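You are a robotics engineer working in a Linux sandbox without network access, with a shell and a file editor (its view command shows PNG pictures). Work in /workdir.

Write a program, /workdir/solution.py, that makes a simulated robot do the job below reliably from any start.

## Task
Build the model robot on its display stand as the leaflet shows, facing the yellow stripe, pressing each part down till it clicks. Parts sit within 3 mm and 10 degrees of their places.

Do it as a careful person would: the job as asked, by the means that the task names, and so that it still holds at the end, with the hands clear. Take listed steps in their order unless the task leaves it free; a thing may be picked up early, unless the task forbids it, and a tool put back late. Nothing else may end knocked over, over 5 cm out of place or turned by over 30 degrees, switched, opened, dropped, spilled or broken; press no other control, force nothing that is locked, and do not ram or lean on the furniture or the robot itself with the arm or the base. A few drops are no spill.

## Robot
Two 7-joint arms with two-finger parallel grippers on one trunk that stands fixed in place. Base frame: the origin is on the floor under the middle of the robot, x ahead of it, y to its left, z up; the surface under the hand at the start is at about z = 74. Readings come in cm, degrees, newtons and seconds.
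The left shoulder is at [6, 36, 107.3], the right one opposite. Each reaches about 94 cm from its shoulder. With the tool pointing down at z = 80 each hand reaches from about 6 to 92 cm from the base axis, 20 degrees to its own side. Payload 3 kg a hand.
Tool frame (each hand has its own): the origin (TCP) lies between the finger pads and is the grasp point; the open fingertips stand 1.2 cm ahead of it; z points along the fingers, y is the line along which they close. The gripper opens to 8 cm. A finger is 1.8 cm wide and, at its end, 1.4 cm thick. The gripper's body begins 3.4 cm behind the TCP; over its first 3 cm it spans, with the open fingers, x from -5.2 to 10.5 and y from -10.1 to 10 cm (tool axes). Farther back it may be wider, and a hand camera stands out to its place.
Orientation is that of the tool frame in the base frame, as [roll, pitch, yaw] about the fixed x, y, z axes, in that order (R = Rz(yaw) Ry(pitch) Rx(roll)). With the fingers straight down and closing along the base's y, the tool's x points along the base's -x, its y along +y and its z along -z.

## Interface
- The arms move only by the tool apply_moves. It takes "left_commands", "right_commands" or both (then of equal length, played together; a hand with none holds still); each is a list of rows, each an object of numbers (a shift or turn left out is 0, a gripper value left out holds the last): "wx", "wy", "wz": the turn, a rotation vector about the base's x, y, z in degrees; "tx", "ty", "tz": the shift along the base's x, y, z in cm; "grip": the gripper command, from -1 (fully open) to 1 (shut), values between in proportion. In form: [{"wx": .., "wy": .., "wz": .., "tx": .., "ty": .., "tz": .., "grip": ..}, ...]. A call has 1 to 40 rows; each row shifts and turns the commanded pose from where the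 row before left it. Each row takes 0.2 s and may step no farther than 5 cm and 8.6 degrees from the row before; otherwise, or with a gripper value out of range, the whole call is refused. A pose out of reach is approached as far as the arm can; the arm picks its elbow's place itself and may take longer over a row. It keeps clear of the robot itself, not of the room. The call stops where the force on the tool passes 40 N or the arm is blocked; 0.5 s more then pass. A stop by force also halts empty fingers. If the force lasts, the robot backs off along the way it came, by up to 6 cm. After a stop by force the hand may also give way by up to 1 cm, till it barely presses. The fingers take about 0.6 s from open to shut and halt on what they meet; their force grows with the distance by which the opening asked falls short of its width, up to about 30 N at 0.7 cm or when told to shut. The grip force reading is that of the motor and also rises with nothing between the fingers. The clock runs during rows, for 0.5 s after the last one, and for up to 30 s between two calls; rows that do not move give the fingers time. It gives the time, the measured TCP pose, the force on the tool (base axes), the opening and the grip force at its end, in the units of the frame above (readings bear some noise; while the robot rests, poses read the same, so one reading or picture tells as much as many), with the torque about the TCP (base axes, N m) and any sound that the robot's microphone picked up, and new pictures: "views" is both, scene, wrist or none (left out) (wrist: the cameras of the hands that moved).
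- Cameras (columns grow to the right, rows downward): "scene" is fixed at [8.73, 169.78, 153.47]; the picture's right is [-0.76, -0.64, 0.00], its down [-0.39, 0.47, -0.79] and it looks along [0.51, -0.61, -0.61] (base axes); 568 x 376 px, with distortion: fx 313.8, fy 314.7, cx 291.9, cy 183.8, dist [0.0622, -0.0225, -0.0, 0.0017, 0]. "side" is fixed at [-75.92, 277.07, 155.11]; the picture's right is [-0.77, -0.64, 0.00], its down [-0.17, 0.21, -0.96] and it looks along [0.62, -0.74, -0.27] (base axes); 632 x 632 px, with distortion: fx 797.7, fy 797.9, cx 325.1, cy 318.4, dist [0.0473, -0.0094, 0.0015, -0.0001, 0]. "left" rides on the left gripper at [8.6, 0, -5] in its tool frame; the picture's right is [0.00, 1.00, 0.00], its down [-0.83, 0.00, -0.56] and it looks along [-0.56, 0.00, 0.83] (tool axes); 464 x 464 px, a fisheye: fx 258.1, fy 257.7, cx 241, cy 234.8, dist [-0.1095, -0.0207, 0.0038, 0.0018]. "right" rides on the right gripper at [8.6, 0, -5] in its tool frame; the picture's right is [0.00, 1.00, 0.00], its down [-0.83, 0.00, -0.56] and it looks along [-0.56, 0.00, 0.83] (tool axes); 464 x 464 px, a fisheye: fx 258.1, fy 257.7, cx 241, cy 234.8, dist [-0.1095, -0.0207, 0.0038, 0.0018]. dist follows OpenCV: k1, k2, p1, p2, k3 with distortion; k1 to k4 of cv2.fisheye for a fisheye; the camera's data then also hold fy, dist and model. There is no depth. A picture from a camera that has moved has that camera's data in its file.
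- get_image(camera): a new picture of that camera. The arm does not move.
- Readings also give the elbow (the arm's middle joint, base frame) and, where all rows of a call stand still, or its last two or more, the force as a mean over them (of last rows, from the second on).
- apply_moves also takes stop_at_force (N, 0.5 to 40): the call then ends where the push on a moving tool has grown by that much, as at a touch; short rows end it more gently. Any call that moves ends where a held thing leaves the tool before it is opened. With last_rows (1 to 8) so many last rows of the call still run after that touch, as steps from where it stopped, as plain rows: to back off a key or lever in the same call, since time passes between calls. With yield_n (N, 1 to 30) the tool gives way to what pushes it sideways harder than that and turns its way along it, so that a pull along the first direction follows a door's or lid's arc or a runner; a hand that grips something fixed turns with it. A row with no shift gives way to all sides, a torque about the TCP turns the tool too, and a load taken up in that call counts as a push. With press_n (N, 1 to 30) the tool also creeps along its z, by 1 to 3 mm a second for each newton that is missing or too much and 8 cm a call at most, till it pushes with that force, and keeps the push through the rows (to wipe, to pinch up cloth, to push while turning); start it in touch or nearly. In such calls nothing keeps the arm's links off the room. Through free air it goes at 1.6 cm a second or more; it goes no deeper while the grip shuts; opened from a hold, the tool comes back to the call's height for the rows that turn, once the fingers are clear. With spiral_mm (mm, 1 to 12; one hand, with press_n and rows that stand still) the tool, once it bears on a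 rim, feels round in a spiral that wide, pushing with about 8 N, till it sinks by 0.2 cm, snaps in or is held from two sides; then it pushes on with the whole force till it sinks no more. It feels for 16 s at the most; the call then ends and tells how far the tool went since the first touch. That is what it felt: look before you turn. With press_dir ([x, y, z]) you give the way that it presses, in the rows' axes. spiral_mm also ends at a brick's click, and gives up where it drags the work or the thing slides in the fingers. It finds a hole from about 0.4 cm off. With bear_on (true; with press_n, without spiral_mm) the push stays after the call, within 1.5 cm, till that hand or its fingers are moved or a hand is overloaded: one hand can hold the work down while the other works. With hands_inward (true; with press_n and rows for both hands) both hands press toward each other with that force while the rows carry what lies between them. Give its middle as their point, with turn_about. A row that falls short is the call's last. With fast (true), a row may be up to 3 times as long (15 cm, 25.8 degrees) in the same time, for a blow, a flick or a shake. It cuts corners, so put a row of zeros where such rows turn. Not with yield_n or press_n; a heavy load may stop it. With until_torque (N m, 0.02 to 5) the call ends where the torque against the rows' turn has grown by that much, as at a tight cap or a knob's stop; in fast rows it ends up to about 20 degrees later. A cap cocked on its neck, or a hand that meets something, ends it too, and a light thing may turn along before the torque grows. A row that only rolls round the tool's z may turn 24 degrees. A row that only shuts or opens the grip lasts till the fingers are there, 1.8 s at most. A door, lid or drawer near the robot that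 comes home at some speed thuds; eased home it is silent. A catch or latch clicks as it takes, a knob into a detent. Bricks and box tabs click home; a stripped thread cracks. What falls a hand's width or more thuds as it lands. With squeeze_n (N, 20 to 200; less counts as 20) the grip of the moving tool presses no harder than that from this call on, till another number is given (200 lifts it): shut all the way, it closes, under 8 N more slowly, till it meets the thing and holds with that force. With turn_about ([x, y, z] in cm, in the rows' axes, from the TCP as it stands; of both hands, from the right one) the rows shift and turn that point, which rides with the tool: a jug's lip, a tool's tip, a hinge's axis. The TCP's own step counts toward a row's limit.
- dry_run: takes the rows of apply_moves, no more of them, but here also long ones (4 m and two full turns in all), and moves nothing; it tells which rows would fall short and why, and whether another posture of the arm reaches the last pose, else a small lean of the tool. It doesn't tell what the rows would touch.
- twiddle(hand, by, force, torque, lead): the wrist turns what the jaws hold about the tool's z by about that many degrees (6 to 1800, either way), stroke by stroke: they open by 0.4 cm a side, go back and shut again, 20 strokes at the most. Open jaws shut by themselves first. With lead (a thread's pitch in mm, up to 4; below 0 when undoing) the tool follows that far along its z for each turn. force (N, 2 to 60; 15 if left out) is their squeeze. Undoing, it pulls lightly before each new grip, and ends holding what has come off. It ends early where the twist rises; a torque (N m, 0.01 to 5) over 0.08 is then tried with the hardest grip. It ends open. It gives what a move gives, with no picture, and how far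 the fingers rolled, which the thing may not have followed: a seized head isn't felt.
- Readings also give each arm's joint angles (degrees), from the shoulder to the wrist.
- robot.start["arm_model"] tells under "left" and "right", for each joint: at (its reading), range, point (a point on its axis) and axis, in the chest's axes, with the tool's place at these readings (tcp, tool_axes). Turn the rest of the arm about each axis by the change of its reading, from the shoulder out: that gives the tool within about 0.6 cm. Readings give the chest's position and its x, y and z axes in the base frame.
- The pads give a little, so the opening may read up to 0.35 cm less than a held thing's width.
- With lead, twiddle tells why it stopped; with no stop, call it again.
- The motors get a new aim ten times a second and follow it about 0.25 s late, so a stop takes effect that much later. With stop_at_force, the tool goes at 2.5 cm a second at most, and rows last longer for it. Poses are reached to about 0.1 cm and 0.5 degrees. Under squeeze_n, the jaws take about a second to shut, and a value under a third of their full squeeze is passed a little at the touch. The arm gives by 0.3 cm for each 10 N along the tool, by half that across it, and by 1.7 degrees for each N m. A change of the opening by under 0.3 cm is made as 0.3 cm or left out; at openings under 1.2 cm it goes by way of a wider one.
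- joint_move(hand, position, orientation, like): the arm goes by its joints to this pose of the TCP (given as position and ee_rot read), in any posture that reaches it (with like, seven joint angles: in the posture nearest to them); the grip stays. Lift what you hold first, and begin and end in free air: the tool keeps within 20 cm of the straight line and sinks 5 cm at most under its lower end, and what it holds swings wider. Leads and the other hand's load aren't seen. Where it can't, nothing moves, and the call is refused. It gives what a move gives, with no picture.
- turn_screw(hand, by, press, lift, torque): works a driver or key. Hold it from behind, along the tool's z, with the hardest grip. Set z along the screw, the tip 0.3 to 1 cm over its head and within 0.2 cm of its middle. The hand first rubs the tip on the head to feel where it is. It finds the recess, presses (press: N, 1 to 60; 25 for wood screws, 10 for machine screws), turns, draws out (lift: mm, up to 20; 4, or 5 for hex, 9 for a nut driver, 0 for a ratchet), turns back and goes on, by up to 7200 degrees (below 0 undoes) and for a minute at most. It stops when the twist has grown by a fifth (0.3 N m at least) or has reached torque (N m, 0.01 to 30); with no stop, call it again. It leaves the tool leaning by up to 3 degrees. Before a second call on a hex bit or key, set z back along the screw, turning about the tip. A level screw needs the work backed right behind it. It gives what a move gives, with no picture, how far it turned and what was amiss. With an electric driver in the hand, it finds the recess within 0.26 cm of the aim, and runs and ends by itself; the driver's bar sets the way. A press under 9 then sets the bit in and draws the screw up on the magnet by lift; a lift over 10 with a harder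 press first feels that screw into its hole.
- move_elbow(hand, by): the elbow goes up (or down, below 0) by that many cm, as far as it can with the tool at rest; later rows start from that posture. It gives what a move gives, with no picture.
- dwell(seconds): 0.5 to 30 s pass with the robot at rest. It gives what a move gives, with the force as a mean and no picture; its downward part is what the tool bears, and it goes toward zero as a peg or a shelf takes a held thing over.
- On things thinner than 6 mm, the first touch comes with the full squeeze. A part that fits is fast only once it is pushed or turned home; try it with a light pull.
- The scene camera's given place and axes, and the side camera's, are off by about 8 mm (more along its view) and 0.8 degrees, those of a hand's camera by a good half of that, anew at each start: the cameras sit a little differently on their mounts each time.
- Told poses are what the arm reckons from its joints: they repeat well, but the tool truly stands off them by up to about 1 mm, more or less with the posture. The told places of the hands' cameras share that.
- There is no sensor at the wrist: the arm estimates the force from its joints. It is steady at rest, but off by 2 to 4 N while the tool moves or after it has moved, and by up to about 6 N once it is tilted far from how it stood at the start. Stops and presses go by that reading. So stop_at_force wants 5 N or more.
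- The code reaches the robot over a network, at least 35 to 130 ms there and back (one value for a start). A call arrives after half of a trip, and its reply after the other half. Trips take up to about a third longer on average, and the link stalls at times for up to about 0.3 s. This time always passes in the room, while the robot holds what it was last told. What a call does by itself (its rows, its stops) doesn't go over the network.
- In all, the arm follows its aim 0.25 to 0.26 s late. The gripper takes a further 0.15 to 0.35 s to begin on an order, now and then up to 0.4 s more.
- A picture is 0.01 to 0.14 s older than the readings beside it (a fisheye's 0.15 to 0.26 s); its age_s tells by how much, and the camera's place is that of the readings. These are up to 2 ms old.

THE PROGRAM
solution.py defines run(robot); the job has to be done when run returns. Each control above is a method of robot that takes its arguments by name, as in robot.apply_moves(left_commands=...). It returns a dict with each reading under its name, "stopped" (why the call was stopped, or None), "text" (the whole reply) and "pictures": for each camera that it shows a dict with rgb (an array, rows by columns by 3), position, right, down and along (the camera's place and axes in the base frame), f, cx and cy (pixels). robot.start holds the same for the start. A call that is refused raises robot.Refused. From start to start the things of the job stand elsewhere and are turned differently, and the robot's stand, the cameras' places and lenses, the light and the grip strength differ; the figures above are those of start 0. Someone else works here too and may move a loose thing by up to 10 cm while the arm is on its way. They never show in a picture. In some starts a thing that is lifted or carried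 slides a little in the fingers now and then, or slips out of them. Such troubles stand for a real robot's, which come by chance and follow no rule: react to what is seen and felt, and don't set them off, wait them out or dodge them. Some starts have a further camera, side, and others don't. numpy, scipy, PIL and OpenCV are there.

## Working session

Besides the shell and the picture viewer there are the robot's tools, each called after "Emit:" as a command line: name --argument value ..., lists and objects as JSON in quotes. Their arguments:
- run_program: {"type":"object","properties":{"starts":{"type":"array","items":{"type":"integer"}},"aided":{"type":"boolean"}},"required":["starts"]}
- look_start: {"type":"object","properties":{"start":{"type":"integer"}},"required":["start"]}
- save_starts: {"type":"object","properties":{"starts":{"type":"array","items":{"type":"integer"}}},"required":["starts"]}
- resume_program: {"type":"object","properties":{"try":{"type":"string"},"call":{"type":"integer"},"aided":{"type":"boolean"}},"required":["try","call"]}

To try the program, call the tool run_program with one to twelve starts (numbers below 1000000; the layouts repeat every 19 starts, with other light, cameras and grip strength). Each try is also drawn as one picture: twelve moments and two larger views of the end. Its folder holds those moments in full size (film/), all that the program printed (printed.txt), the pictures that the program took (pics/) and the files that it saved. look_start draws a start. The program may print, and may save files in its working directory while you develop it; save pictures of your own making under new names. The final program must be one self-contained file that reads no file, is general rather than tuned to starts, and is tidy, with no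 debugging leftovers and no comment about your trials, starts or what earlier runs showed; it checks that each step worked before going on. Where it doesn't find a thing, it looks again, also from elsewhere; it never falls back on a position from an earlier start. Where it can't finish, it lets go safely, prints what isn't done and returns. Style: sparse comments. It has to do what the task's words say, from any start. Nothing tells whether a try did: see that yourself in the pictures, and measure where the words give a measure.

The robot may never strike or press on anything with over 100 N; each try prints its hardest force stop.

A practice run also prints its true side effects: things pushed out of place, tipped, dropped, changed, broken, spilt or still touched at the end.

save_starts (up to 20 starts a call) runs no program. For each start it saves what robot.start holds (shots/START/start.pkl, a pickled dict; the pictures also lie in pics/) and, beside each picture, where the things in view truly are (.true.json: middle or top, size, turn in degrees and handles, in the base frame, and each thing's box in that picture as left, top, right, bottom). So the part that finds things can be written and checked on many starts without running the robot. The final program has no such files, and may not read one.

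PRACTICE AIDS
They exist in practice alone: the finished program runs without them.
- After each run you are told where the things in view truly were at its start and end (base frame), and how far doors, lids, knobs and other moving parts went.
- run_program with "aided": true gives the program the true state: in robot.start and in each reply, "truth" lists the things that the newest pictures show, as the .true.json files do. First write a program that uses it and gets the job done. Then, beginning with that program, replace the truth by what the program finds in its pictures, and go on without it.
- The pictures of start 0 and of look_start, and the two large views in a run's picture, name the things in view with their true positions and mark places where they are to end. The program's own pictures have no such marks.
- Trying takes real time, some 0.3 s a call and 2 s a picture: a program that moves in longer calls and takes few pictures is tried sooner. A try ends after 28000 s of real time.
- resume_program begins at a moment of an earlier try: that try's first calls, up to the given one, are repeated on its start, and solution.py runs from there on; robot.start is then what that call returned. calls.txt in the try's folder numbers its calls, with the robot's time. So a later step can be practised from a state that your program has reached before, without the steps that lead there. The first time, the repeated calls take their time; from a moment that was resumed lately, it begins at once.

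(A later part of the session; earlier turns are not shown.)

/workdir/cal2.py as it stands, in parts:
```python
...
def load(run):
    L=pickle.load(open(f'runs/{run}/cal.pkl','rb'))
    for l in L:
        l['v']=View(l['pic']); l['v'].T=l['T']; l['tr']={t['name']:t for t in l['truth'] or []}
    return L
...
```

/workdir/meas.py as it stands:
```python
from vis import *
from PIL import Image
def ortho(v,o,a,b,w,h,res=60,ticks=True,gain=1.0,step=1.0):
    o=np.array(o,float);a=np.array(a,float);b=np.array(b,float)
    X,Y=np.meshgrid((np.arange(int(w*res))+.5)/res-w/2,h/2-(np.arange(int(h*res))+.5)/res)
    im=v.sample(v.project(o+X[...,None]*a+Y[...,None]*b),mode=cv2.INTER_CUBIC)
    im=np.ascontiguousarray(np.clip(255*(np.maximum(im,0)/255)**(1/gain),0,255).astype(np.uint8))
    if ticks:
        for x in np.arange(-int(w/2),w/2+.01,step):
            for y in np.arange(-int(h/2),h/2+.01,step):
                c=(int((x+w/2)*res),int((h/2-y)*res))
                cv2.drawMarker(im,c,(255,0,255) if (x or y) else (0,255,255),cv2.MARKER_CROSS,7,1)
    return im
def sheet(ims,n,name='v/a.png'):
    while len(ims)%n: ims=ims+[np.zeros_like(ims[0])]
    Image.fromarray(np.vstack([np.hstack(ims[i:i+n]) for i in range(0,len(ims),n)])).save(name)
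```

```bash
cd /workdir && for f in base.py vis.py cal2.py model.py parts.py; do echo "=== $f"; cat $f; done
```

```text
=== base.py
import numpy as np, pickle
from scipy.spatial.transform import Rotation as Rot

DOWN=np.diag([-1.,1,-1])
CAMP=np.array([8.6,0,-5.])
def rz(a): return Rot.from_euler('z',a,degrees=True).as_matrix()
def ry(a): return Rot.from_euler('y',a,degrees=True).as_matrix()
def rx(a): return Rot.from_euler('x',a,degrees=True).as_matrix()
class Bot:
    def __init__(s,robot):
        s.r=robot; s.last=robot.start; s.log=[]
    def pose(s,h):
        return np.array(s.last[h+'_position'],float),Rot.from_euler('xyz',s.last[h+'_ee_rot'],degrees=True).as_matrix()
    def rows(s,p0,R0,p,R,step=4.5,turn=8.0):
        w=Rot.from_matrix(R@R0.T).as_rotvec(degrees=True); d=p-p0
        n=int(max(1,np.ceil(np.linalg.norm(d)/step),np.ceil(np.linalg.norm(w)/turn)))
        return [dict(tx=d[0]/n,ty=d[1]/n,tz=d[2]/n,wx=w[0]/n,wy=w[1]/n,wz=w[2]/n) for _ in range(n)]
    def call(s,h,rows,**k):
        s.last=s.r.apply_moves(**{h+'_commands':rows},**k)
        if s.last['stopped']: print('STOP',s.last['stopped'])
        return s.last
    def go(s,h,p,R,step=4.5,**k):
        p0,R0=s.pose(h); rows=s.rows(p0,R0,np.array(p,float),R,step)
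        s.call(h,rows,**k)
        p1,R1=s.pose(h)
        print('go',h,np.round(p,1),'err',np.round(p1-p,2),round(np.degrees(Rot.from_matrix(R@R1.T).magnitude()),2),s.last[h+'_joint angles'])
    def grip(s,h,w,**k):
        return s.call(h,[dict(grip=1-w/4.)],**k)
    def snap(s,h,tag=''):
        r=s.r.get_image(camera=h)
        s.log.append(dict(tag=tag,hand=h,pic=r['pictures'][h],truth=r.get('truth'),pose=s.pose(h),width=s.last[h+'_gripper_width']))
        return r
    def save(s,name='log.pkl'):
        pickle.dump(s.log,open(name,'wb'))
=== vis.py
import numpy as np, cv2
from scipy.spatial.transform import Rotation as Rot

def rot(v):
    return Rot.from_rotvec(v).as_matrix()
def frame(R=np.eye(3),p=(0,0,0)):
    T=np.eye(4); T[:3,:3]=R; T[:3,3]=p; return T
def twist(x):
    return frame(rot(x[3:6]),x[:3])
def inv(T):
    return frame(T[:3,:3].T,-T[:3,:3].T@T[:3,3])
def apply(T,P):
    return P@T[:3,:3].T+T[:3,3]
def untwist(T):
    return np.r_[T[:3,3],Rot.from_matrix(T[:3,:3]).as_rotvec()]

class View:
    def __init__(s,pic,fix=np.eye(4)):
        A=np.array([pic['right'],pic['down'],pic['along']],float).T
        u,_,v=np.linalg.svd(A)
        s.told=frame(u@v,pic['position']); s.T=s.told@fix
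        s.f=np.array([pic['f'],pic['fy']]); s.c=np.array([pic['cx'],pic['cy']]); s.k=np.array(pic['dist'],float)
        s.rgb=pic['rgb']; s.img=pic['rgb'].astype(np.float32)
    def lens(s,Q):
        r=np.hypot(Q[...,0],Q[...,1])+1e-9; th=np.arctan2(r,Q[...,2]); t2=np.minimum(th*th,2.0); k=s.k
        td=th*(1+t2*(k[0]+t2*(k[1]+t2*(k[2]+t2*k[3]))))
        return Q[...,:2]*(td/r)[...,None]*s.f+s.c
    def project(s,P,T=None):
        T=s.T if T is None else T
        return s.lens((P-T[:3,3])@T[:3,:3])
    def rays(s,uv):
        a=(uv-s.c)/s.f; td=np.linalg.norm(a,axis=-1)+1e-9
        th=np.linspace(0,1.4,400); t2=th*th; k=s.k
        th=np.interp(td,th*(1+t2*(k[0]+t2*(k[1]+t2*(k[2]+t2*k[3])))),th)
        return np.concatenate([a*(np.sin(th)/td)[...,None],np.cos(th)[...,None]],-1)@s.T[:3,:3].T
    def inside(s,uv,m=4):
        h,w=s.rgb.shape[:2]
        return (np.linalg.norm(uv-s.c,axis=-1)<238-m)&(uv[...,0]>m)&(uv[...,1]>m)&(uv[...,0]<w-1-m)&(uv[...,1]<h-1-m)
    def sample(s,uv,img=None,mode=cv2.INTER_LINEAR):
        img=s.img if img is None else img
        sh=uv.shape[:-1]; q=uv.reshape(-1,2).astype(np.float32); n=len(q)
        q=np.concatenate([q,np.zeros((-n%512 or 512*(n==0),2),np.float32)]).reshape(-1,512,2)
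        o=cv2.remap(img,q,None,mode)
        return o.reshape((-1,)+img.shape[2:])[:n].reshape(sh+img.shape[2:])

def grid_points():
    a=np.array([(x,y,0,0,1,0) for x in np.arange(-11,11.1,2) for y in np.arange(-42,42.1,2)],float)
    b=np.array([(x,y,0,1,0,0) for x in np.arange(-10,10.1,2) for y in np.arange(-43,43.1,2)],float)
    g=np.vstack([a,b]); al=np.cross(g[:,3:],[0,0,1.])
    return np.vstack([g[:,:3]+al*d for d in(-.4,.4)]),np.vstack([g[:,3:]]*2),np.vstack([al]*2)
GP,GN,GA=grid_points()

def grid_marks(v,B,reach,radius=40,centre=None):
    """ridge positions of the mat's lines: board points, pixel, pixel normal"""
    P=apply(B,GP); N=GN@B[:3,:3].T; A=GA@B[:3,:3].T
    uv=v.project(P); un=v.project(P+N*.01)-uv; ua=v.project(P+A*.01)-uv
    n=np.stack([ua[:,1],-ua[:,0]],1); n/=np.linalg.norm(n,axis=1)[:,None]
    sc=(n*un).sum(1)*100
    ok=v.inside(uv,8)&(np.abs(sc)>5)&(np.linalg.norm(ua,axis=1)>.04)
    if centre is not None: ok&=np.linalg.norm((P-centre)[:,:2],axis=1)<radius
    i=np.flatnonzero(ok); s=np.arange(-reach-.3,reach+.301,.025)
    Q=P[i,None,None]+N[i,None,None]*s[:,None,None]+A[i,None,None]*np.array([-.25,0,.25])[:,None]
    c=v.sample(v.project(Q)).mean(2)
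    g=c[...,1]; from scipy.ndimage import gaussian_filter1d as gf
    g=gf(g,2,axis=1)
    rid=g[:,12:-12]-np.maximum(g[:,:-24],g[:,24:]); j=rid.argmax(1); r=np.arange(len(i))
    lo,hi=c[r,j],c[r,j+24]
    blue=lambda q:(q[:,2]>1.3*q[:,0])&(q[:,2]>1.08*q[:,1])&(q[:,1]>1.1*q[:,0])
    w=np.arange(25); seg=g[r[:,None],j[:,None]+w]; seg=seg-(seg[:,:1]+(seg[:,-1:]-seg[:,:1])*w/24)
    seg=np.maximum(seg-.35*seg.max(1,keepdims=True),0)
    off=s[j]+(seg*w).sum(1)/(seg.sum(1)+1e-6)*.025
    good=blue(lo)&blue(hi)&(rid[r,j]>.12*lo[:,1]+2)&(np.abs(lo[:,1]-hi[:,1])<.6*rid[r,j])&(j>0)&(j<rid.shape[1]-1)
    i=i[good]
    return GP[i],v.project(P[i]+N[i]*off[good,None]),n[i]

def solve(res,x0,scale,iters=6,prior=None):
    x=np.array(x0,float)
    for _ in range(iters):
        r=res(x); J=np.stack([(res(x+1e-5*e)-r)/1e-5 for e in np.eye(len(x))],1)
        w=1/(1+(r/scale)**2)
        H=J.T@(J*w[:,None]); g=J.T@(w*r)
        if prior is not None: H=H+np.diag(prior); g=g+prior*(x-x0)
        x=x-np.linalg.solve(H+1e-9*np.eye(len(x)),g)
    return x,res(x)
=== cal2.py
import pickle,sys
from vis import *
from meas import *
np.set_printoptions(precision=3,suppress=True,linewidth=160)
MARKS=np.array([[3.5,4.6,1.42],[3.5,-4.6,1.42],[-1.4,0,1.42]])
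def marks(v,B):
    out=[]
    for k,P in enumerate(apply(B,MARKS)):
        res=20; w,h=(13,5) if k==2 else (5,5)
        r,g,b=ortho(v,P,B[:3,1],B[:3,0],w,h,res,False).astype(float).transpose(2,0,1)
        m=[r-1.6*g,g-1.15*np.maximum(r,b),np.minimum(r,g)-1.3*b][k]
        n,lab,st,ce=cv2.connectedComponentsWithStats((m>max(3,.45*np.percentile(m,99))).astype(np.uint8))
        if n<2: return None
        i=1+st[1:,4].argmax()
        out.append(v.project(P+B[:3,1]*((ce[i,0]+.5)/res-w/2)+B[:3,0]*(h/2-(ce[i,1]+.5)/res)))
    return np.array(out)
def calib(L,B0,verbose=True):
    fix={}
    for h in ('left','right'):
        V=[View(l['pic']) for l in L if l['hand']==h]
        if not V: continue
        near=[View(l['pic']) for l in L if l['hand']==h and l['tag']=='stand']
        B=B0.copy()
        M=[marks(v,B) for v in near]
        x,r=solve(lambda x:np.concatenate([(v.project(apply(B,MARKS),v.told@twist(x))-m).ravel() for v,m in zip(near,M)]),np.zeros(6),3,6,np.array([1,1,.3,1e4,1e4,1e4]))
        F=twist(x)
        if verbose: print(h,'marks',x,np.abs(r).max())
        for it,(reach,rad) in enumerate([(.6,12),(.5,30),(.3,60),(.3,60)]):
            VV=near if it<2 else V
            M=[]
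            for v in VV:
                v.T=v.told@F
                M.append(grid_marks(v,B,reach,rad,v.T[:3,3]*.6+.4*B[:3,3]))
            def res(x):
                Fx=F@twist(x[:6]); Bx=B@twist(x[6:])
                return np.concatenate([((v.project(apply(Bx,p),v.told@Fx)-u)*n).sum(1) for v,(p,u,n) in zip(VV,M)])
            x,r=solve(res,np.zeros(12),1+3*reach,4,np.array([1,1,1,1e3,1e3,1e3,1e3,1e3,1e3,1e6,1e6,1e6])*(1 if it>1 else 30))
            F=F@twist(x[:6]); B=B@twist(x[6:])
        if verbose: print(h,len(r),np.median(np.abs(r)),untwist(F)*[1,1,1,57.3,57.3,57.3],untwist(B)*[1,1,1,57.3,57.3,57.3])
        fix[h]=F
    return fix
def pin(v,B,n=2):
    for reach in (.4,.25)[:n]:
        p,u,nn=grid_marks(v,B,reach)
        if len(p)<10: return 0,0
        x,r=solve(lambda x:((v.project(apply(B,p),v.T@twist(x))-u)*nn).sum(1),np.zeros(6),.5,4,np.array([100,100,100,1e5,1e5,1e5]))
        v.T=v.T@twist(x)
    return len(r),np.median(np.abs(r))
def process(run,x,y,verbose=False):
    L=pickle.load(open(f'runs/{run}/log.pkl','rb'))
    B=frame(p=[x,y,74.8])
    fix=calib(L,B)
    for l in L:
        v=View(l['pic'],fix[l['hand']]); T0=v.T.copy()
        n,r=pin(v,B); l['T']=v.T
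        D=v.T@inv(T0)
        if verbose: print(l['hand'],'%-22s'%l['tag'],n,round(r,3),'tcp err',apply(D,l['pose'][0])-l['pose'][0],untwist(D)[3:]*57.3)
    pickle.dump(L,open(f'runs/{run}/cal.pkl','wb'))
def load(run):
    L=pickle.load(open(f'runs/{run}/cal.pkl','rb'))
    for l in L:
        l['v']=View(l['pic']); l['v'].T=l['T']; l['tr']={t['name']:t for t in l['truth'] or []}
    return L
if __name__=='__main__':
    process(sys.argv[1],float(sys.argv[2]),float(sys.argv[3]),len(sys.argv)>4)
=== model.py
from vis import *
from scipy.spatial import ConvexHull
from scipy.ndimage import gaussian_filter1d
import itertools
MAT=['dark','grey','white','orange','red','green','yellow','teal','wood','mat']

def box(c,x0,x1,y0,y1,z0,z1,r=0.):
    lo,hi=np.array([x0,y0,z0],float),np.array([x1,y1,z1],float)
    k=np.minimum(.586*r,.45*(hi-lo))
    S=np.array(list(itertools.product((-1,1),repeat=3)))
    V=np.vstack([(lo+hi)/2+S*((hi-lo)/2-k*(1-e)) for e in np.eye(3)])
    return c,np.unique(V.round(6),axis=0),r>0
def rod(c,x,y,*rings,axis=2,n=16):
    a=np.arange(n)*2*np.pi/n
    V=np.vstack([np.c_[x+r*np.cos(a),y+r*np.sin(a),np.full(n,z)] for z,r in rings])
    return c,np.roll(V,(axis+1)%3,1),True
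def slab(c,outline,z0,z1,axis=2):
    V=np.array([(x,y,z) for x,y in outline for z in (z0,z1)],float)
    return c,np.roll(V,(axis+1)%3,1),False

class Shape:
    def __init__(s,solids,step=.2):
        s.solids=solids; planes=[]; E=[]
        for i,(c,V,soft) in enumerate(solids):
            h=ConvexHull(V); eq=h.equations
            _,keep=np.unique(eq.round(4)+0.,axis=0,return_index=True); planes.append(eq[keep])
            for f,nb in enumerate(h.neighbors):
                for j,g in enumerate(nb):
                    if g>f and eq[f,:3]@eq[g,:3]<.999:
                        a,b=V[np.delete(h.simplices[f],j)]; L=np.linalg.norm(b-a); n=max(1,round(L/step))
                        for t in (np.arange(n)+.5)/n:
                            E.append(np.r_[a+t*(b-a),(b-a)/L,eq[f,:3],eq[g,:3],L/n,i,soft])
        E=np.array(E); s.ep,s.et,s.n1,s.n2=E[:,:3],E[:,3:6],E[:,6:9],E[:,9:12]; s.el=E[:,12]; s.es=E[:,13].astype(int); s.soft=E[:,14]>0
        s.planes=np.vstack(planes); s.first=np.cumsum([0]+[len(p) for p in planes[:-1]])
        s.mat=np.array([MAT.index(c) for c,_,_ in solids])
        s.verts=np.vstack([V for _,V,_ in solids]); s.lo,s.hi=s.verts.min(0),s.verts.max(0); s.mid=(s.lo+s.hi)/2
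    def cast(s,o,D):
        """first hit of rays o+t*D: t (inf for none), solid index"""
        den=D@s.planes[:,:3].T; num=-(s.planes[:,:3]@o+s.planes[:,3])
        t=num/np.where(np.abs(den)<1e-9,1e-9,den)
        near=np.maximum.reduceat(np.where(den<=-1e-9,t,-np.inf),s.first,1); far=np.minimum.reduceat(np.where(den>-1e-9,t,np.inf),s.first,1)
        near[(near>far)|(far<0)]=np.inf
        i=near.argmin(1); return near[np.arange(len(D)),i],i
    def outline(s,o,creases=True):
        """visible edge samples seen from o: index, material inside, material outside (-1 background), outward direction"""
        D=s.ep-o; a=(D*s.n1).sum(1)<0; b=(D*s.n2).sum(1)<0
        i=np.flatnonzero((a!=b)|(a&b&~s.soft&creases)); D=D[i]
        L=np.linalg.norm(D,axis=1)
        n=np.cross(s.et[i],D); n/=np.linalg.norm(n,axis=1)[:,None]+1e-9
        n*=np.sign((n*(s.n1[i]+s.n2[i])).sum(1)+1e-9)[:,None]
        t0,k0=s.cast(o,D-n*.02); t1,k1=s.cast(o,D+n*.06)
        ok=(k0==s.es[i])&np.isfinite(t0)
        t1s,k1s=s.cast(o,D+n*.01)
        ok&=(t1s>1-.06/L)
        out=np.where(np.isfinite(t1),s.mat[k1],-1)
        return i[ok],s.mat[k0][ok],out[ok],n[ok],(a&b)[i][ok]

def draw(v,shape,T,size=10,px=480,gain=1.3,centre=None,others=(),lines=True):
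    c=apply(T,shape.mid) if centre is None else np.array(centre); o=v.T[:3,3]; d=(c-o)/np.linalg.norm(c-o)
    u=np.cross(d,[0,0,1.])
    if np.linalg.norm(u)<.3: u=-v.T[:3,0]; u=u-d*(u@d)
    u/=np.linalg.norm(u); w=np.cross(u,d)
    from meas import ortho
    im=ortho(v,c,u,w,size,size,px/size,False,gain)
    if lines:
      for sh,TT in [(shape,T)]+list(others):
        i,m0,m1,n,cr=sh.outline(apply(inv(TT),o))
        for k in range(len(i)):
            P=apply(TT,sh.ep[i[k]]+np.outer([-.25,.25],sh.et[i[k]])*sh.el[i[k]])
            Q=o+(P-o)*((c-o)@d/np.maximum((P-o)@d,.1))[:,None]-c
            q=np.c_[(Q@u/size+.5)*px,(.5-Q@w/size)*px]
            cv2.line(im,tuple(np.round(q[0]*16-8).astype(int)),tuple(np.round(q[1]*16-8).astype(int)),(0,255,255) if cr[k] else (255,0,255),1,cv2.LINE_AA,4)
    return im

def plain_edges(v,shape,T,reach):
    """edge search without colour knowledge (for model building)"""
    o=apply(inv(T),v.T[:3,3]); i,m0,m1,n,cr=shape.outline(o)
    keep=(m0!=m1)|cr; i,n,cr=i[keep],n[keep],cr[keep]
    P=apply(T,shape.ep[i]); uv=v.project(P); t=v.project(P+shape.et[i]@T[:3,:3].T*.01)-uv
    ln=np.linalg.norm(t,axis=1)+1e-9; t/=ln[:,None]; nn=np.c_[t[:,1],-t[:,0]]
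    s=np.arange(-reach-2,reach+2.01,.25)
    c=v.sample(uv[:,None,None]+nn[:,None,None]*s[:,None,None]+t[:,None,None]*np.array([-1.5,0,1.5])[:,None],mode=cv2.INTER_CUBIC).mean(2)
    g=np.linalg.norm(gaussian_filter1d(c,2,axis=1,order=1),axis=2)[:,7:-7]*4; s=s[7:-7]
    j=(g*np.exp(-.5*(s/reach)**2))[:,1:-1].argmax(1)+1; r=np.arange(len(i))
    a,b,c=g[r,j-1],g[r,j],g[r,j+1]
    off=s[j]+.25*np.clip(.5*(a-c)/np.minimum(a-2*b+c,-1e-6),-1,1)
    w=np.clip(b/10,0,1)*(b>=a)*(b>=c)*np.minimum(shape.el[i]*ln*100/3,1.5)*v.inside(uv)*np.where(cr,.3,1)
    return i,uv+nn*off[:,None],nn,w

def fit_plain(views,shape,T,reaches=(6,5,4,3,2,2,1.5)):
    C=frame(p=shape.mid)
    for reach in reaches:
        M=[plain_edges(v,shape,T,reach) for v in views]
        f=lambda x:np.concatenate([np.sqrt(w)*((v.project(apply(T@C@twist(x)@inv(C),shape.ep[i]))-u)*n).sum(1) for v,(i,u,n,w) in zip(views,M)])
        x,r=solve(f,np.zeros(6),reach/3,3,np.array([10,10,10,100,100,100]))
        T=T@C@twist(x)@inv(C)
    return T,np.median(np.abs(r[r!=0]))
=== parts.py
from model import *
def peg(x,y,z): return box('grey',x-.35,x+.35,y-.35,y+.35,z,z+.7)
def mirror(S,a,b): return [(b if c==a else c,V*[-1,1,1],s) for c,V,s in S]
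leg=[box('dark',-1.5,1.5,-3.1,1.7,0,1.2,.1),box('orange',-1.3,1.3,-1.4,1.4,1.2,4.6,.3),box('white',-1,1,-1,1,4.6,6.8,.25),peg(0,0,6.8),
     box('orange',-1.1,1.1,-3,-1.8,1.2,1.5,.1),box('green',-.9,.9,-1.95,-1.4,3.5,5.2,.2),box('green',1.3,1.7,-.8,.8,2,4,.15)]
arm=[box('grey',-.8,3.2,-.9,.9,0,1.2,.1),peg(2.1,0,1.2),box('white',1.4,2.9,-.8,.8,-2.8,0,.15),box('orange',1.1,3.2,-3.5,1.1,-4.7,-2.8,.2),
     box('green',1.05,3.25,-4.1,-3.5,-4.75,-2.75,.05),box('dark',1.3,3,-5.7,-4.1,-4.5,-3,.1),peg(2.1,-4.9,-3)]
guard=[box('green',-1.4,1.4,-1.5,1.5,0,1.55,.3),box('white',-.9,.9,-1.1,1.1,1.55,1.6)]
S={'green trimmed leg':leg,'red trimmed leg':mirror(leg,'green','red'),
'green trimmed arm':arm,'red trimmed arm':mirror(arm,'green','red'),
'green shoulder guard':guard,'red shoulder guard':mirror(guard,'green','red'),
'robot waist':[box('grey',-3.2,3.2,-1.5,1.5,0,1.7,.12),peg(0,0,1.7),box('orange',-.8,.8,-1.9,-1.5,.1,1.6,.1),box('white',1.3,2.9,-1.65,-1.5,.3,1.4,.05),box('white',-2.9,-1.3,-1.65,-1.5,.3,1.4,.05)],
'robot chest':[box('dark',-1.8,1.8,-1.3,1.3,0,1,.1),box('orange',-2.4,2.4,-1.7,1.7,1,4.4,.35),peg(0,0,4.4),box('green',2.4,4.3,-.9,.9,1.4,2.4,.08),box('red',-4.3,-2.4,-.9,.9,1.4,2.4,.08),peg(3.5,0,2.4),peg(-3.5,0,2.4),
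   box('grey',-.9,.9,1.7,3.5,1,1.8,.08),peg(0,2.8,1.8),box('teal',-1.2,1.2,-1.8,-1.7,2.2,3.6)],
'robot backpack':[box('grey',-1.9,1.9,-.95,.95,0,3.2,.15),rod('dark',1.1,0,(3.2,.55),(4.6,.55)),rod('dark',-1.1,0,(3.2,.55),(4.6,.55)),box('yellow',-.8,.8,.95,1,.6,2.5)],
'robot head':[box('white',-1.4,1.4,-1.35,1.35,0,2.6,.25),rod('grey',0,0,(2.6,.28),(3.2,.28)),rod('orange',0,1.3,(1.4,.6),(1.5,.6),axis=0),rod('orange',0,1.3,(-1.5,.6),(-1.4,.6),axis=0),box('teal',-1.1,1.1,-1.45,-1.35,1.2,2)],
'yellow beacon':[rod('dark',0,0,(0,.8),(.7,.8)),rod('yellow',0,0,(.7,.8),(1.3,.8),(1.7,.6),(2,.25))],
'robot shield':[box('grey',-.7,.7,-1.2,.7,0,1.4,.08),slab('white',[(3,-2),(3,2),(-1.5,2),(-3,1),(-3,-1),(-1.5,-2)],-1.6,-1.2,axis=1)],
'robot mallet':[box('dark',-.7,.7,-.7,.7,0,1.4,.08),rod('grey',0,0,(1.4,.35),(4,.35)),box('yellow',-.8,.8,-1.5,1.5,4,5.6,.12)],
}
SH={k:Shape(v) for k,v in S.items()}
```

```bash
cd /workdir && for f in solution.py meas.py tab.py init9.py dims.py show.py; do echo "=== $f"; cat $f; done; cat runs/006_start9/calls.txt | cut -c1-200; ls runs/006_start9 runs/006_start9/*/ | head -80
```

```text
=== solution.py
import numpy as np, pickle
from scipy.spatial.transform import Rotation as Rot

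DOWN=np.diag([-1.,1,-1])
CAMP=np.array([8.6,0,-5.])
def rz(a): return Rot.from_euler('z',a,degrees=True).as_matrix()
def ry(a): return Rot.from_euler('y',a,degrees=True).as_matrix()
def rx(a): return Rot.from_euler('x',a,degrees=True).as_matrix()
class Bot:
    def __init__(s,robot):
        s.r=robot; s.last=robot.start; s.log=[]
    def pose(s,h):
        return np.array(s.last[h+'_position'],float),Rot.from_euler('xyz',s.last[h+'_ee_rot'],degrees=True).as_matrix()
    def rows(s,p0,R0,p,R,step=4.5,turn=8.0):
        w=Rot.from_matrix(R@R0.T).as_rotvec(degrees=True); d=p-p0
        n=int(max(1,np.ceil(np.linalg.norm(d)/step),np.ceil(np.linalg.norm(w)/turn)))
        return [dict(tx=d[0]/n,ty=d[1]/n,tz=d[2]/n,wx=w[0]/n,wy=w[1]/n,wz=w[2]/n) for _ in range(n)]
    def call(s,h,rows,**k):
        s.last=s.r.apply_moves(**{h+'_commands':rows},**k)
        if s.last['stopped']: print('STOP',s.last['stopped'])
        return s.last
    def go(s,h,p,R,step=4.5,**k):
        p0,R0=s.pose(h); rows=s.rows(p0,R0,np.array(p,float),R,step)
        s.call(h,rows,**k)
        p1,R1=s.pose(h)
        print('go',h,np.round(p,1),'err',np.round(p1-p,2),round(np.degrees(Rot.from_matrix(R@R1.T).magnitude()),2),s.last[h+'_joint angles'])
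    def grip(s,h,w,**k):
        return s.call(h,[dict(grip=1-w/4.)],**k)
    def snap(s,h,tag=''):
        r=s.r.get_image(camera=h)
        s.log.append(dict(tag=tag,hand=h,pic=r['pictures'][h],truth=r.get('truth'),pose=s.pose(h),width=s.last[h+'_gripper_width']))
        return r
    def save(s,name='log.pkl'):
        pickle.dump(s.log,open(name,'wb'))

def fr(R,p):
    T=np.eye(4); T[:3,:3]=R; T[:3,3]=p; return T
def G(p,z,y): 
    z=np.array(z,float); y=np.array(y,float); return fr(np.c_[np.cross(y,z),y,z],p)
OFF={'left':np.array([.09,.15,.08]),'right':np.array([.04,.04,0])}
def mv(b,h,T,back=0,step=4.5,exact=False,**k):
    p=T[:3,3]-T[:3,2]*back-OFF[h]; R=T[:3,:3]
    for i in range(3 if exact else 1):
        p0,R0=b.pose(h); b.call(h,b.rows(p0,R0,p,R,step)+[{}]*2,**k)
        p1,R1=b.pose(h)
        print('mv',h,np.round(p,1),'err',np.round(p1-p,2),round(np.degrees(Rot.from_matrix(R@R1.T).magnitude()),2),b.last[h+'_joint angles'],b.last[h+'_force'])
def both(b,tag):
    for h in ('left','right'):
        b.snap(h,tag); b.log[-1]['hands']={k:(b.pose(k),b.last[k+'_gripper_width']) for k in ('left','right')}
def view(b,h,target,yaw,pitch,dist,off=0,tag=''):
    R=rz(yaw)@ry(-pitch)@DOWN
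    a=np.radians(34.3-off)
    d=R@np.array([-np.sin(a),0,np.cos(a)])
    p=np.array(target)-d*dist-R@CAMP
    p0,R0=b.pose(h)
    b.call(h,b.rows(p0,R0,p,R)+[{}]*3)
def run(robot):
    b=Bot(robot)
    T=np.array(LEG)
    g1=G([.2,-.7,.7],[-1,0,0],[0,1,0])
    if (T@g1)[0,0]>0: g1=G([.2,-.7,.7],[-1,0,0],[0,-1,0])
    b.grip('right',6.5)
    mv(b,'right',T@g1,8); b.snap('right','pre'); mv(b,'right',T@g1,0,2,True)
    print(b.grip('right',0)['text'])
    mv(b,'right',T@g1,10); b.snap('right','held')
    # V handover: part z points up-left, part x up-right
    H=fr(rx(-45)@rz(-90),[58,0,90])
    print('g1 x',(H@g1)[:3,0])
    mv(b,'right',H@g1)
    g2=G([0,0,6.5],[0,0,-1],[0,1,0])
    if (H@g2)[2,0]<0: g2=G([0,0,6.5],[0,0,-1],[0,-1,0])
    print('g2 x',(H@g2)[:3,0])
    b.grip('left',4)
    mv(b,'left',H@g2,8); both(b,'hand'); mv(b,'left',H@g2,0,2,True); both(b,'hand')
    print(b.grip('left',0)['text'])
    print(b.grip('right',7)['text'])
    mv(b,'right',H@g1,12); both(b,'held')
    view(b,'right',[67,-2.1,77],60,20,16)
    Z=fr(rz(-90),[67.04,-2.1,76.2])
    for dx in (.35,.2,.12,.06,0):
        Zd=Z.copy(); Zd[1,3]+=dx; Zd[2,3]+=1.2
        mv(b,'left',Zd@g2,0,4.5,True); both(b,'hover')
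        r=b.call('left',[dict(tz=-.1)]*14+[{}]*2,stop_at_force=6)
        print(dx,r['left_position'],r['left_force'],[k for k in r if 'sound' in k],r['stopped'])
        if r['left_position'][2]<82.9: break
    print(r['text'])
    both(b,'touch')
    for f in (8,12,16,20,25):
        r=b.call('left',[{}]*8,press_n=f); print(f,r['text'])
    both(b,'pressed')
    b.grip('left',4); mv(b,'left',Z@g2,6); both(b,'done')
    b.save()
LEG=[[-0.05905, -0.718, -0.69354, 55.90888], [0.0154, 0.69401, -0.7198, -8.95696], [0.99814, -0.05318, -0.02993, 76.13756], [0.0, 0.0, 0.0, 1.0]]
=== meas.py
from vis import *
from PIL import Image
def ortho(v,o,a,b,w,h,res=60,ticks=True,gain=1.0,step=1.0):
    o=np.array(o,float);a=np.array(a,float);b=np.array(b,float)
    X,Y=np.meshgrid((np.arange(int(w*res))+.5)/res-w/2,h/2-(np.arange(int(h*res))+.5)/res)
    im=v.sample(v.project(o+X[...,None]*a+Y[...,None]*b),mode=cv2.INTER_CUBIC)
    im=np.ascontiguousarray(np.clip(255*(np.maximum(im,0)/255)**(1/gain),0,255).astype(np.uint8))
    if ticks:
        for x in np.arange(-int(w/2),w/2+.01,step):
            for y in np.arange(-int(h/2),h/2+.01,step):
                c=(int((x+w/2)*res),int((h/2-y)*res))
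                cv2.drawMarker(im,c,(255,0,255) if (x or y) else (0,255,255),cv2.MARKER_CROSS,7,1)
    return im
def sheet(ims,n,name='v/a.png'):
    while len(ims)%n: ims=ims+[np.zeros_like(ims[0])]
    Image.fromarray(np.vstack([np.hstack(ims[i:i+n]) for i in range(0,len(ims),n)])).save(name)
=== tab.py
import json,pickle,sys
for s in map(int,sys.argv[1:]):
    T={}
    for c in ['right','left','scene','side']:
        try: d=json.load(open(f'shots/{s}/pics/000_{c}.true.json'))
        except: continue
        for t in d['things']: T[t['name']]=t
    st=pickle.load(open(f'shots/{s}/start.pkl','rb'))
    print('== start',s,st['left_position'],st['right_position'],st['chest position'],list(st['pictures']), st['pictures']['left']['f'],st['pictures']['left']['rgb'].shape)
    for n,t in sorted(T.items()):
        if 'coin' in n: continue
        print('   %-22s'%n,*[v if k in('centre','size','yaw','tilt','foot_top_z') else {k:v} for k,v in t.items() if k not in('name','box')])
=== init9.py
from parts import *
from cal2 import *
def R3(*a):
    M=np.eye(3)
    for ax,d in zip(a[::2],a[1::2]): M=M@Rot.from_euler(ax,d,degrees=True).as_matrix()
    return M
def from_truth(t,sh,lie):
    R=R3('z',t['yaw'])@lie
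    return frame(R,np.array(t['centre'])-R@sh.mid)
if __name__=='__main__':
    L=load('004_start9')
    ims=[]
    for n,lie in [('red trimmed leg',R3('z',-90,'y',90,'z',180)),('green trimmed leg',R3('z',-90,'y',90,'z',180)),('robot waist',R3()),('robot chest',R3()),('robot backpack',R3('x',90)),('red shoulder guard',R3()),('robot head',R3()),('robot mallet',R3('z',-90,'y',90,'z',180)),('robot shield',R3('x',90)),('yellow beacon',R3('x',90)),('red trimmed arm',R3('z',-90,'y',104)),('green trimmed arm',R3('z',-90,'y',60))]:
        ls=[l for l in L if l['tag']==n]
        T=from_truth(ls[0]['tr'][n],SH[n],lie)
        ims.append(draw(ls[0]['v'],SH[n],T,10,400))
    sheet(ims,4)
=== dims.py
from init9 import *
def fit_dims(name,obs,solids,iters=4,prior=30,show=True):
    """obs: list of [views,T]; stretches every solid's bounding box"""
    solids=list(solids); base=[np.r_[V.min(0),V.max(0)] for _,V,_ in solids]
    for it in range(iters):
        sh=Shape(solids); reach=[3,2.5,2,1.5,1.5,1.5][it]
        bb=np.array([np.r_[V.min(0),V.max(0)] for _,V,_ in solids])
        al=(sh.ep-bb[sh.es,:3])/(bb[sh.es,3:]-bb[sh.es,:3])
        nd=6*len(solids); N=nd+6*len(obs); H=np.zeros((N,N)); g=np.zeros(N); rs=[]
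        for k,o in enumerate(obs):
            for v in o[0]:
                T=o[1]; i,u,n,w=plain_edges(v,sh,T,reach); P=sh.ep[i]
                r=((v.project(apply(T,P))-u)*n).sum(1)
                G=np.stack([((v.project(apply(T,P+e*1e-4))-u)*n).sum(1)-r for e in np.eye(3)],1)/1e-4
                J=np.zeros((len(i),N)); J[:,nd+6*k:nd+6*k+3]=G; J[:,nd+6*k+3:nd+6*k+6]=np.cross(P,G)
                for a in range(3):
                    J[np.arange(len(i)),6*sh.es[i]+a]=G[:,a]*(1-al[i,a]); J[np.arange(len(i)),6*sh.es[i]+3+a]=G[:,a]*al[i,a]
                ww=w/(1+(r/(reach/3))**2); H+=J.T@(J*ww[:,None]); g+=J.T@(ww*r); rs.append(r[w>.3])
        info=np.diag(H)[:nd].reshape(-1,6).copy()
        pr=np.r_[np.full(nd,prior*10.),np.full(N-nd,1.)]
        g[:nd]+=pr[:nd]*(bb-np.array(base)).ravel()
        x=-np.linalg.solve(H+np.diag(pr),g)
        nb=bb+x[:nd].reshape(-1,6)
        solids=[(c,n_[:3]+(V-b[:3])/(b[3:]-b[:3])*(n_[3:]-n_[:3]),s) for (c,V,s),b,n_ in zip(solids,bb,nb)]
        for k,o in enumerate(obs): o[1]=o[1]@twist(x[nd+6*k:nd+6*k+6])
    print(name,'median res %.2f'%np.median(np.abs(np.concatenate(rs))))
    for (c,V,s),b,inf in zip(solids,nb,info):
        print('   %-7s'%c,' '.join('%6.2f%s'%(b[j],' ' if inf[j]>3000 else '?') for j in (0,3,1,4,2,5)))
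    return solids
def poses9(L):
    P={}
    for n,lie in [('red trimmed leg',R3('z',82,'y',-90)),('green trimmed leg',R3('z',180,'y',-92)),('robot waist',R3()),('robot chest',R3()),('robot backpack',R3('x',90)),('red shoulder guard',R3()),('green shoulder guard',R3()),('robot head',R3()),('robot mallet',R3('y',-89)),('robot shield',R3('x',90)),('yellow beacon',R3('x',90)),('red trimmed arm',R3('y',-104)),('green trimmed arm',R3('y',-60))]:
        ls=[l for l in L if l['tag']==n]
        T=from_truth(ls[0]['tr'][n],SH[n],lie); V=[l['v'] for l in ls]
        T,r=fit_plain(V,SH[n],T,(10,8,6,5,4,3,2,2)); P[n]=[V,T]
    return P
if __name__=='__main__':
    L=load('004_start9'); P=poses9(L); ims=[]
    for n,o in P.items():
        s=fit_dims(n,[o],S[n]); sh=Shape(s)
        ims+=[draw(o[0][k],sh,o[1],9,360) for k in (1,3)]
    sheet(ims[:16],4); sheet(ims[16:],4,'v/b.png')
=== show.py
import pickle,numpy as np,cv2
from PIL import Image
from cam import *
def crop(pic,c,size=10,px=480):
    c=np.array(c,float); d=c-pic['position']; d/=np.linalg.norm(d)
    u=np.cross(d,[0,0,1.]); 
    if np.linalg.norm(u)<0.3: u=-pic['right']; u=u-d*(u@d)
    u/=np.linalg.norm(u); v=np.cross(d,u)
    return plane_view(pic,c,u,v,size,size,px/size)
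def sheet(ims,n,name):
    while len(ims)%n: ims=ims+[np.zeros_like(ims[0])]
    Image.fromarray(np.vstack([np.hstack(ims[i:i+n]) for i in range(0,len(ims),n)])).save(name)
1 1.2 s apply_moves
2 3.3 s apply_moves
3 3.4 s get_image
4 5.1 s apply_moves
5 6.3 s apply_moves
6 7.5 s apply_moves
7 9.1 s apply_moves
8 10.7 s apply_moves
9 10.7 s get_image
10 15.3 s apply_moves
11 16.5 s apply_moves
12 20.0 s apply_moves
13 20.1 s get_image
14 20.1 s get_image
15 22.1 s apply_moves
16 23.2 s apply_moves
17 24.4 s apply_moves
18 24.4 s get_image
19 24.5 s get_image
20 25.6 s apply_moves
21 26.8 s apply_moves
22 28.4 s apply_moves
23 28.4 s get_image
24 28.5 s get_image
25 33.6 s apply_moves
26 34.8 s apply_moves
27 35.6 s apply_moves
28 36.3 s apply_moves
29 36.4 s get_image
30 36.4 s get_image
31 40.2 s apply_moves
32 42.2 s apply_moves
33 43.0 s apply_moves
34 43.7 s apply_moves
35 43.8 s get_image
36 43.9 s get_image
37 47.6 s apply_moves
38 48.4 s apply_moves
39 49.2 s apply_moves
40 49.9 s apply_moves
41 50.0 s get_image
42 50.0 s get_image
43 53.8 s apply_moves
44 54.5 s apply_moves
45 55.3 s apply_moves
46 56.0 s apply_moves
47 56.1 s get_image
48 56.1 s get_image
49 59.9 s apply_moves
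50 60.7 s apply_moves
51 61.4 s apply_moves
52 62.2 s apply_moves
53 62.2 s get_image
54 62.3 s get_image
55 66.0 s apply_moves
56 66.1 s get_image
57 66.2 s get_image
58 68.3 s apply_moves
59 70.5 s apply_moves
60 72.7 s apply_moves
61 74.8 s apply_moves
62 77.1 s apply_moves
63 77.2 s get_image
64 77.2 s get_image
65 78.4 s apply_moves
66 79.3 s apply_moves
67 79.3 s get_image
68 79.3 s get_image
runs/006_start9:
calls.txt
film
film.png
log.pkl
pics
printed.txt
solution.py

runs/006_start9/film/:
00_0s.png
01_5s.png
02_16s.png
03_22s.png
04_28s.png
05_34s.png
06_48s.png
07_54s.png
08_60s.png
09_66s.png
10_78s.png
11_79s.png

runs/006_start9/pics/:
000_left.json
000_left.png
000_right.json
000_right.png
000_scene.json
000_scene.png
000_side.json
000_side.png
003_right.json
003_right.png
011_right.json
011_right.png
016_left.json
016_left.png
017_right.json
017_right.png
022_left.json
022_left.png
023_right.json
023_right.png
028_left.json
028_left.png
029_right.json
029_right.png
035_left.json
035_left.png
036_right.json
036_right.png
042_left.json
042_left.png
043_right.json
043_right.png
049_left.json
049_left.png
050_right.json
050_right.png
056_left.json
056_left.png
057_right.json
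057_right.png
063_left.json
063_left.png
064_right.json
064_right.png
067_left.json
067_left.png
068_right.json
068_right.png
075_left.json
075_left.png
076_right.json
076_right.png
080_left.json
080_left.png
081_right.json
081_right.png
```

View /workdir/start0/pics/000_scene.png

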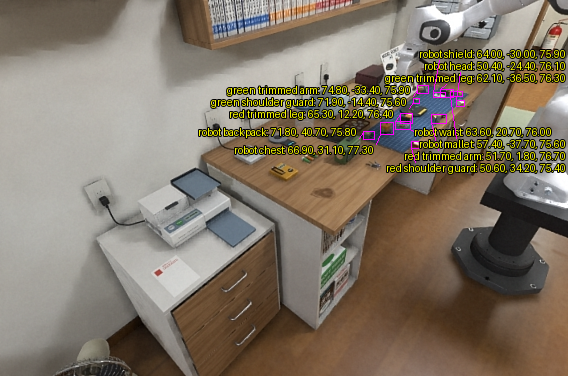

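```bash
cd /workdir && python3 tab.py 9 0 3; ls shots/9 shots/9/pics; python3 -c "
import pickle
s=pickle.load(open('shots/9/start.pkl','rb'))
print(s.keys()); import pprint; pprint.pprint(s['arm_model'],width=200); print({k:(v['rgb'].shape) for k,v in s['pictures'].items()})"
```

```text
== start 9 [55.52, 28.6, 105.58] [56.98, -24.94, 103.26] [-0.02, -0.01, 107.29] ['scene', 'right', 'left', 'side'] 258.1 (464, 464, 3)
   blue craft board       [63.5, 0.0, 76.2] [88.0, 24.0, 4.5] -90.0 0 [74.0, 78.5]
   display stand          [67.0, 0.0, 75.8] [14.0, 12.0, 2.1] -90.0 0 [74.8, 76.9]
   green shoulder guard   [70.1, -15.2, 75.6] [2.8, 3.0, 1.6] -82.0 0 [74.8, 76.4]
   green trimmed arm      [62.1, -44.6, 75.9] [4.0, 6.8, 6.6] -122.0 60 [72.5, 79.3]
   green trimmed leg      [53.7, -12.2, 76.3] [3.2, 4.8, 7.5] -134.0 92 [74.6, 78.0]
   red shoulder guard     [51.9, 30.7, 75.6] [2.8, 3.0, 1.6] 41.0 0 [74.8, 76.4]
   red trimmed arm        [48.8, 6.2, 76.1] [4.0, 6.8, 6.6] 177.0 104 [73.4, 78.9]
   red trimmed leg        [53.1, 15.3, 76.4] [3.2, 4.8, 7.5] 1.0 90 [74.8, 78.0]
   robot backpack         [54.9, 38.9, 75.8] [3.8, 2.0, 4.6] -12.0 90 [74.8, 76.8]
   robot chest            [63.5, 26.0, 77.3] [8.6, 5.3, 5.1] 96.0 0 [74.8, 79.9]
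   robot head             [52.7, -39.0, 76.4] [3.0, 2.8, 3.2] 4.0 0 [74.8, 78.0]
   robot leaflet          [87.9, -23.0, 87.3] [42.0, 19.3, 26.5] -90.0 0 [74.0, 100.5]
   robot mallet           [63.0, -22.5, 75.6] [1.6, 3.0, 5.6] -34.0 89 [74.7, 76.4]
   robot shield           [70.7, -26.3, 75.9] [4.0, 2.3, 6.0] 137.0 90 [74.8, 77.0]
   robot waist            [54.2, 25.5, 76.0] [6.4, 3.4, 2.4] 179.0 0 [74.8, 77.2]
   yellow beacon          [57.1, -23.8, 75.5] [1.6, 1.6, 2.0] -49.0 90 [74.5, 76.6]
== start 0 [61.79, 31.37, 102.45] [62.8, -29.53, 108.33] [-0.0, -0.0, 107.3] ['scene', 'right', 'left', 'side'] 258.1 (464, 464, 3)
   green shoulder guard   [71.9, -14.4, 75.6] [2.8, 3.0, 1.6] -109.0 0 [74.8, 76.4]
   green trimmed arm      [74.8, -33.4, 75.9] [4.0, 6.8, 6.6] -7.0 60 [72.5, 79.3]
   green trimmed leg      [62.1, -36.5, 76.3] [3.2, 4.8, 7.5] -95.0 92 [74.6, 78.0]
   red shoulder guard     [50.6, 34.2, 75.4] [2.8, 3.0, 1.6] -64.0 17 [74.0, 76.7]
   red trimmed arm        [51.7, 1.8, 76.7] [4.0, 6.8, 6.6] 107.0 91 [74.6, 78.8]
   red trimmed leg        [65.3, 12.2, 76.4] [3.2, 4.8, 7.5] 19.0 90 [74.8, 78.0]
   robot backpack         [71.8, 40.7, 75.8] [3.8, 2.0, 4.6] -78.0 90 [74.8, 76.8]
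   robot chest            [66.9, 31.1, 77.3] [8.6, 5.3, 5.1] 91.0 0 [74.8, 79.9]
   robot head             [50.4, -24.4, 76.1] [3.0, 2.8, 3.2] -23.0 19 [74.0, 78.3]
   robot mallet           [57.4, -37.7, 75.6] [1.6, 3.0, 5.6] 41.0 89 [74.7, 76.4]
   robot shield           [64.0, -30.0, 75.9] [4.0, 2.3, 6.0] 102.0 90 [74.8, 77.0]
   robot waist            [63.6, 20.7, 76.0] [6.4, 3.4, 2.4] -170.0 0 [74.8, 77.2]
   yellow beacon          [74.9, -25.0, 75.5] [1.6, 1.6, 2.0] -22.0 90 [74.5, 76.6]
== start 3 [55.99, 11.84, 101.7] [57.16, -31.49, 107.63] [-0.0, -0.01, 107.31] ['scene', 'right', 'left', 'side'] 258.1 (464, 464, 3)
   blue craft board       [68.5, -10.0, 76.2] [88.0, 24.0, 4.5] -90.0 0 [74.0, 78.5]
   calculator clear button [84.1, 9.0, 75.6] {'handles': [[84.1, 9.0, 75.7]]} {'moves': 'slides'} {'axis': [0.0, 0.0, -1.0]} {'now': -0.0} {'shut_open': [0.0, 0.2]}
   display stand          [72.0, -10.0, 75.8] [14.0, 12.0, 2.1] -90.0 0 [74.8, 76.9]
   green shoulder guard   [69.5, -28.7, 75.6] [2.8, 3.0, 1.6] 174.0 0 [74.8, 76.4]
   green trimmed arm      [62.7, -32.5, 76.2] [4.0, 6.8, 6.6] -108.0 70 [73.2, 79.3]
   green trimmed leg      [78.1, -36.2, 76.3] [3.2, 4.8, 7.5] -129.0 92 [74.6, 78.0]
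   red shoulder guard     [61.7, 20.1, 75.6] [2.8, 3.0, 1.6] 17.0 0 [74.8, 76.4]
   red trimmed arm        [78.3, 4.3, 76.7] [4.0, 6.8, 6.6] 47.0 92 [74.6, 78.8]
   red trimmed leg        [58.0, -2.7, 76.4] [3.2, 4.8, 7.5] -139.0 90 [74.8, 78.0]
   robot backpack         [58.4, 32.0, 75.8] [3.8, 2.0, 4.6] -154.0 90 [74.8, 76.8]
   robot chest            [74.7, 15.1, 77.3] [8.6, 5.3, 5.1] -86.0 0 [74.8, 79.9]
   robot head             [67.7, -52.8, 76.4] [3.0, 2.8, 3.2] 109.0 0 [74.8, 78.0]
   robot mallet           [69.6, -21.5, 75.6] [1.6, 3.0, 5.6] 89.0 89 [74.7, 76.4]
   robot shield           [67.8, -38.7, 75.9] [4.0, 2.3, 6.0] -145.0 90 [74.8, 77.0]
   robot waist            [65.1, 7.8, 76.0] [6.4, 3.4, 2.4] 161.0 0 [74.8, 77.2]
   yellow beacon          [67.4, -46.3, 75.5] [1.6, 1.6, 2.0] -12.0 90 [74.5, 76.6]
shots/9:
pics
start.pkl

shots/9/pics:
000_left.json
000_left.png
000_left.true.json
000_right.json
000_right.png
000_right.true.json
000_scene.json
000_scene.png
000_scene.true.json
000_side.json
000_side.png
000_side.true.json
dict_keys(['stopped', 'text', 't', 'left_position', 'left_ee_rot', 'left_force', 'left_wrist_torque', 'left_gripper_width', 'left_finger_force', 'left_joint angles', 'left_elbow', 'right_position', 'right_ee_rot', 'right_force', 'right_wrist_torque', 'right_gripper_width', 'right_finger_force', 'right_joint angles', 'right_elbow', 'chest position', 'chest axes', 'pictures', 'arm_model'])
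{'left': {'at': [5.71, -7.03, 2.74, 129.05, 0.3, 57.97, 8.12],
          'axis': [[0.0, 0.0, -1.0], [0.0996, 0.995, 0.0], [0.1218, -0.0122, -0.9925], [0.1467, 0.9892, 0.0059], [-0.8391, 0.1213, 0.5303], [0.144, 0.9896, 0.0014], [-0.0002, -0.0014, 1.0]],
          'point': [[6.0, 36.0, 0.0], [6.0, 36.0, 0.0], [2.15, 36.39, 31.36], [10.25, 35.18, 32.37], [46.79, 29.84, 19.0], [46.79, 29.84, 19.0], [55.5, 28.58, 8.3]],
          'range': [[-164.0, 164.0], [-99.0, 99.0], [-164.0, 164.0], [6.0, 174.0], [-164.0, 164.0], [-33.0, 179.0], [-209.0, 119.0]],
          'slides': [False, False, False, False, False, False, False],
          'tcp': [55.5, 28.6, -1.7],
          'tool_axes': [[-1.0, 0.0028, -0.0002], [0.0028, 1.0, 0.0014], [0.0002, 0.0014, -1.0]]},
 'right': {'at': [6.07, -1.94, 6.12, 126.82, 0.29, 55.13, 12.01],
           'axis': [[0.0, 0.0, 1.0], [-0.1058, 0.9944, 0.0], [-0.0336, -0.0036, 0.9994], [-0.2111, 0.9775, -0.0036], [0.8022, 0.1711, -0.5721], [-0.2082, 0.9781, 0.0006], [-0.0006, 0.0005, -1.0]],
           'point': [[6.0, -36.0, 0.0], [6.0, -36.0, 0.0], [4.94, -36.11, 31.58], [13.0, -34.37, 31.86], [48.41, -26.78, 16.66], [48.41, -26.78, 16.66], [57.01, -24.94, 5.95]],
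           'range': [[-164.0, 164.0], [-99.0, 99.0], [-164.0, 164.0], [6.0, 174.0], [-164.0, 164.0], [-33.0, 179.0], [-209.0, 119.0]],
           'slides': [False, False, False, False, False, False, False],
           'tcp': [57.0, -24.94, -4.05],
           'tool_axes': [[-1.0, -0.0002, 0.0006], [-0.0002, 1.0, 0.0005], [-0.0006, 0.0005, -1.0]]}}
{'scene': (376, 568, 3), 'right': (464, 464, 3), 'left': (464, 464, 3), 'side': (632, 632, 3)}
```

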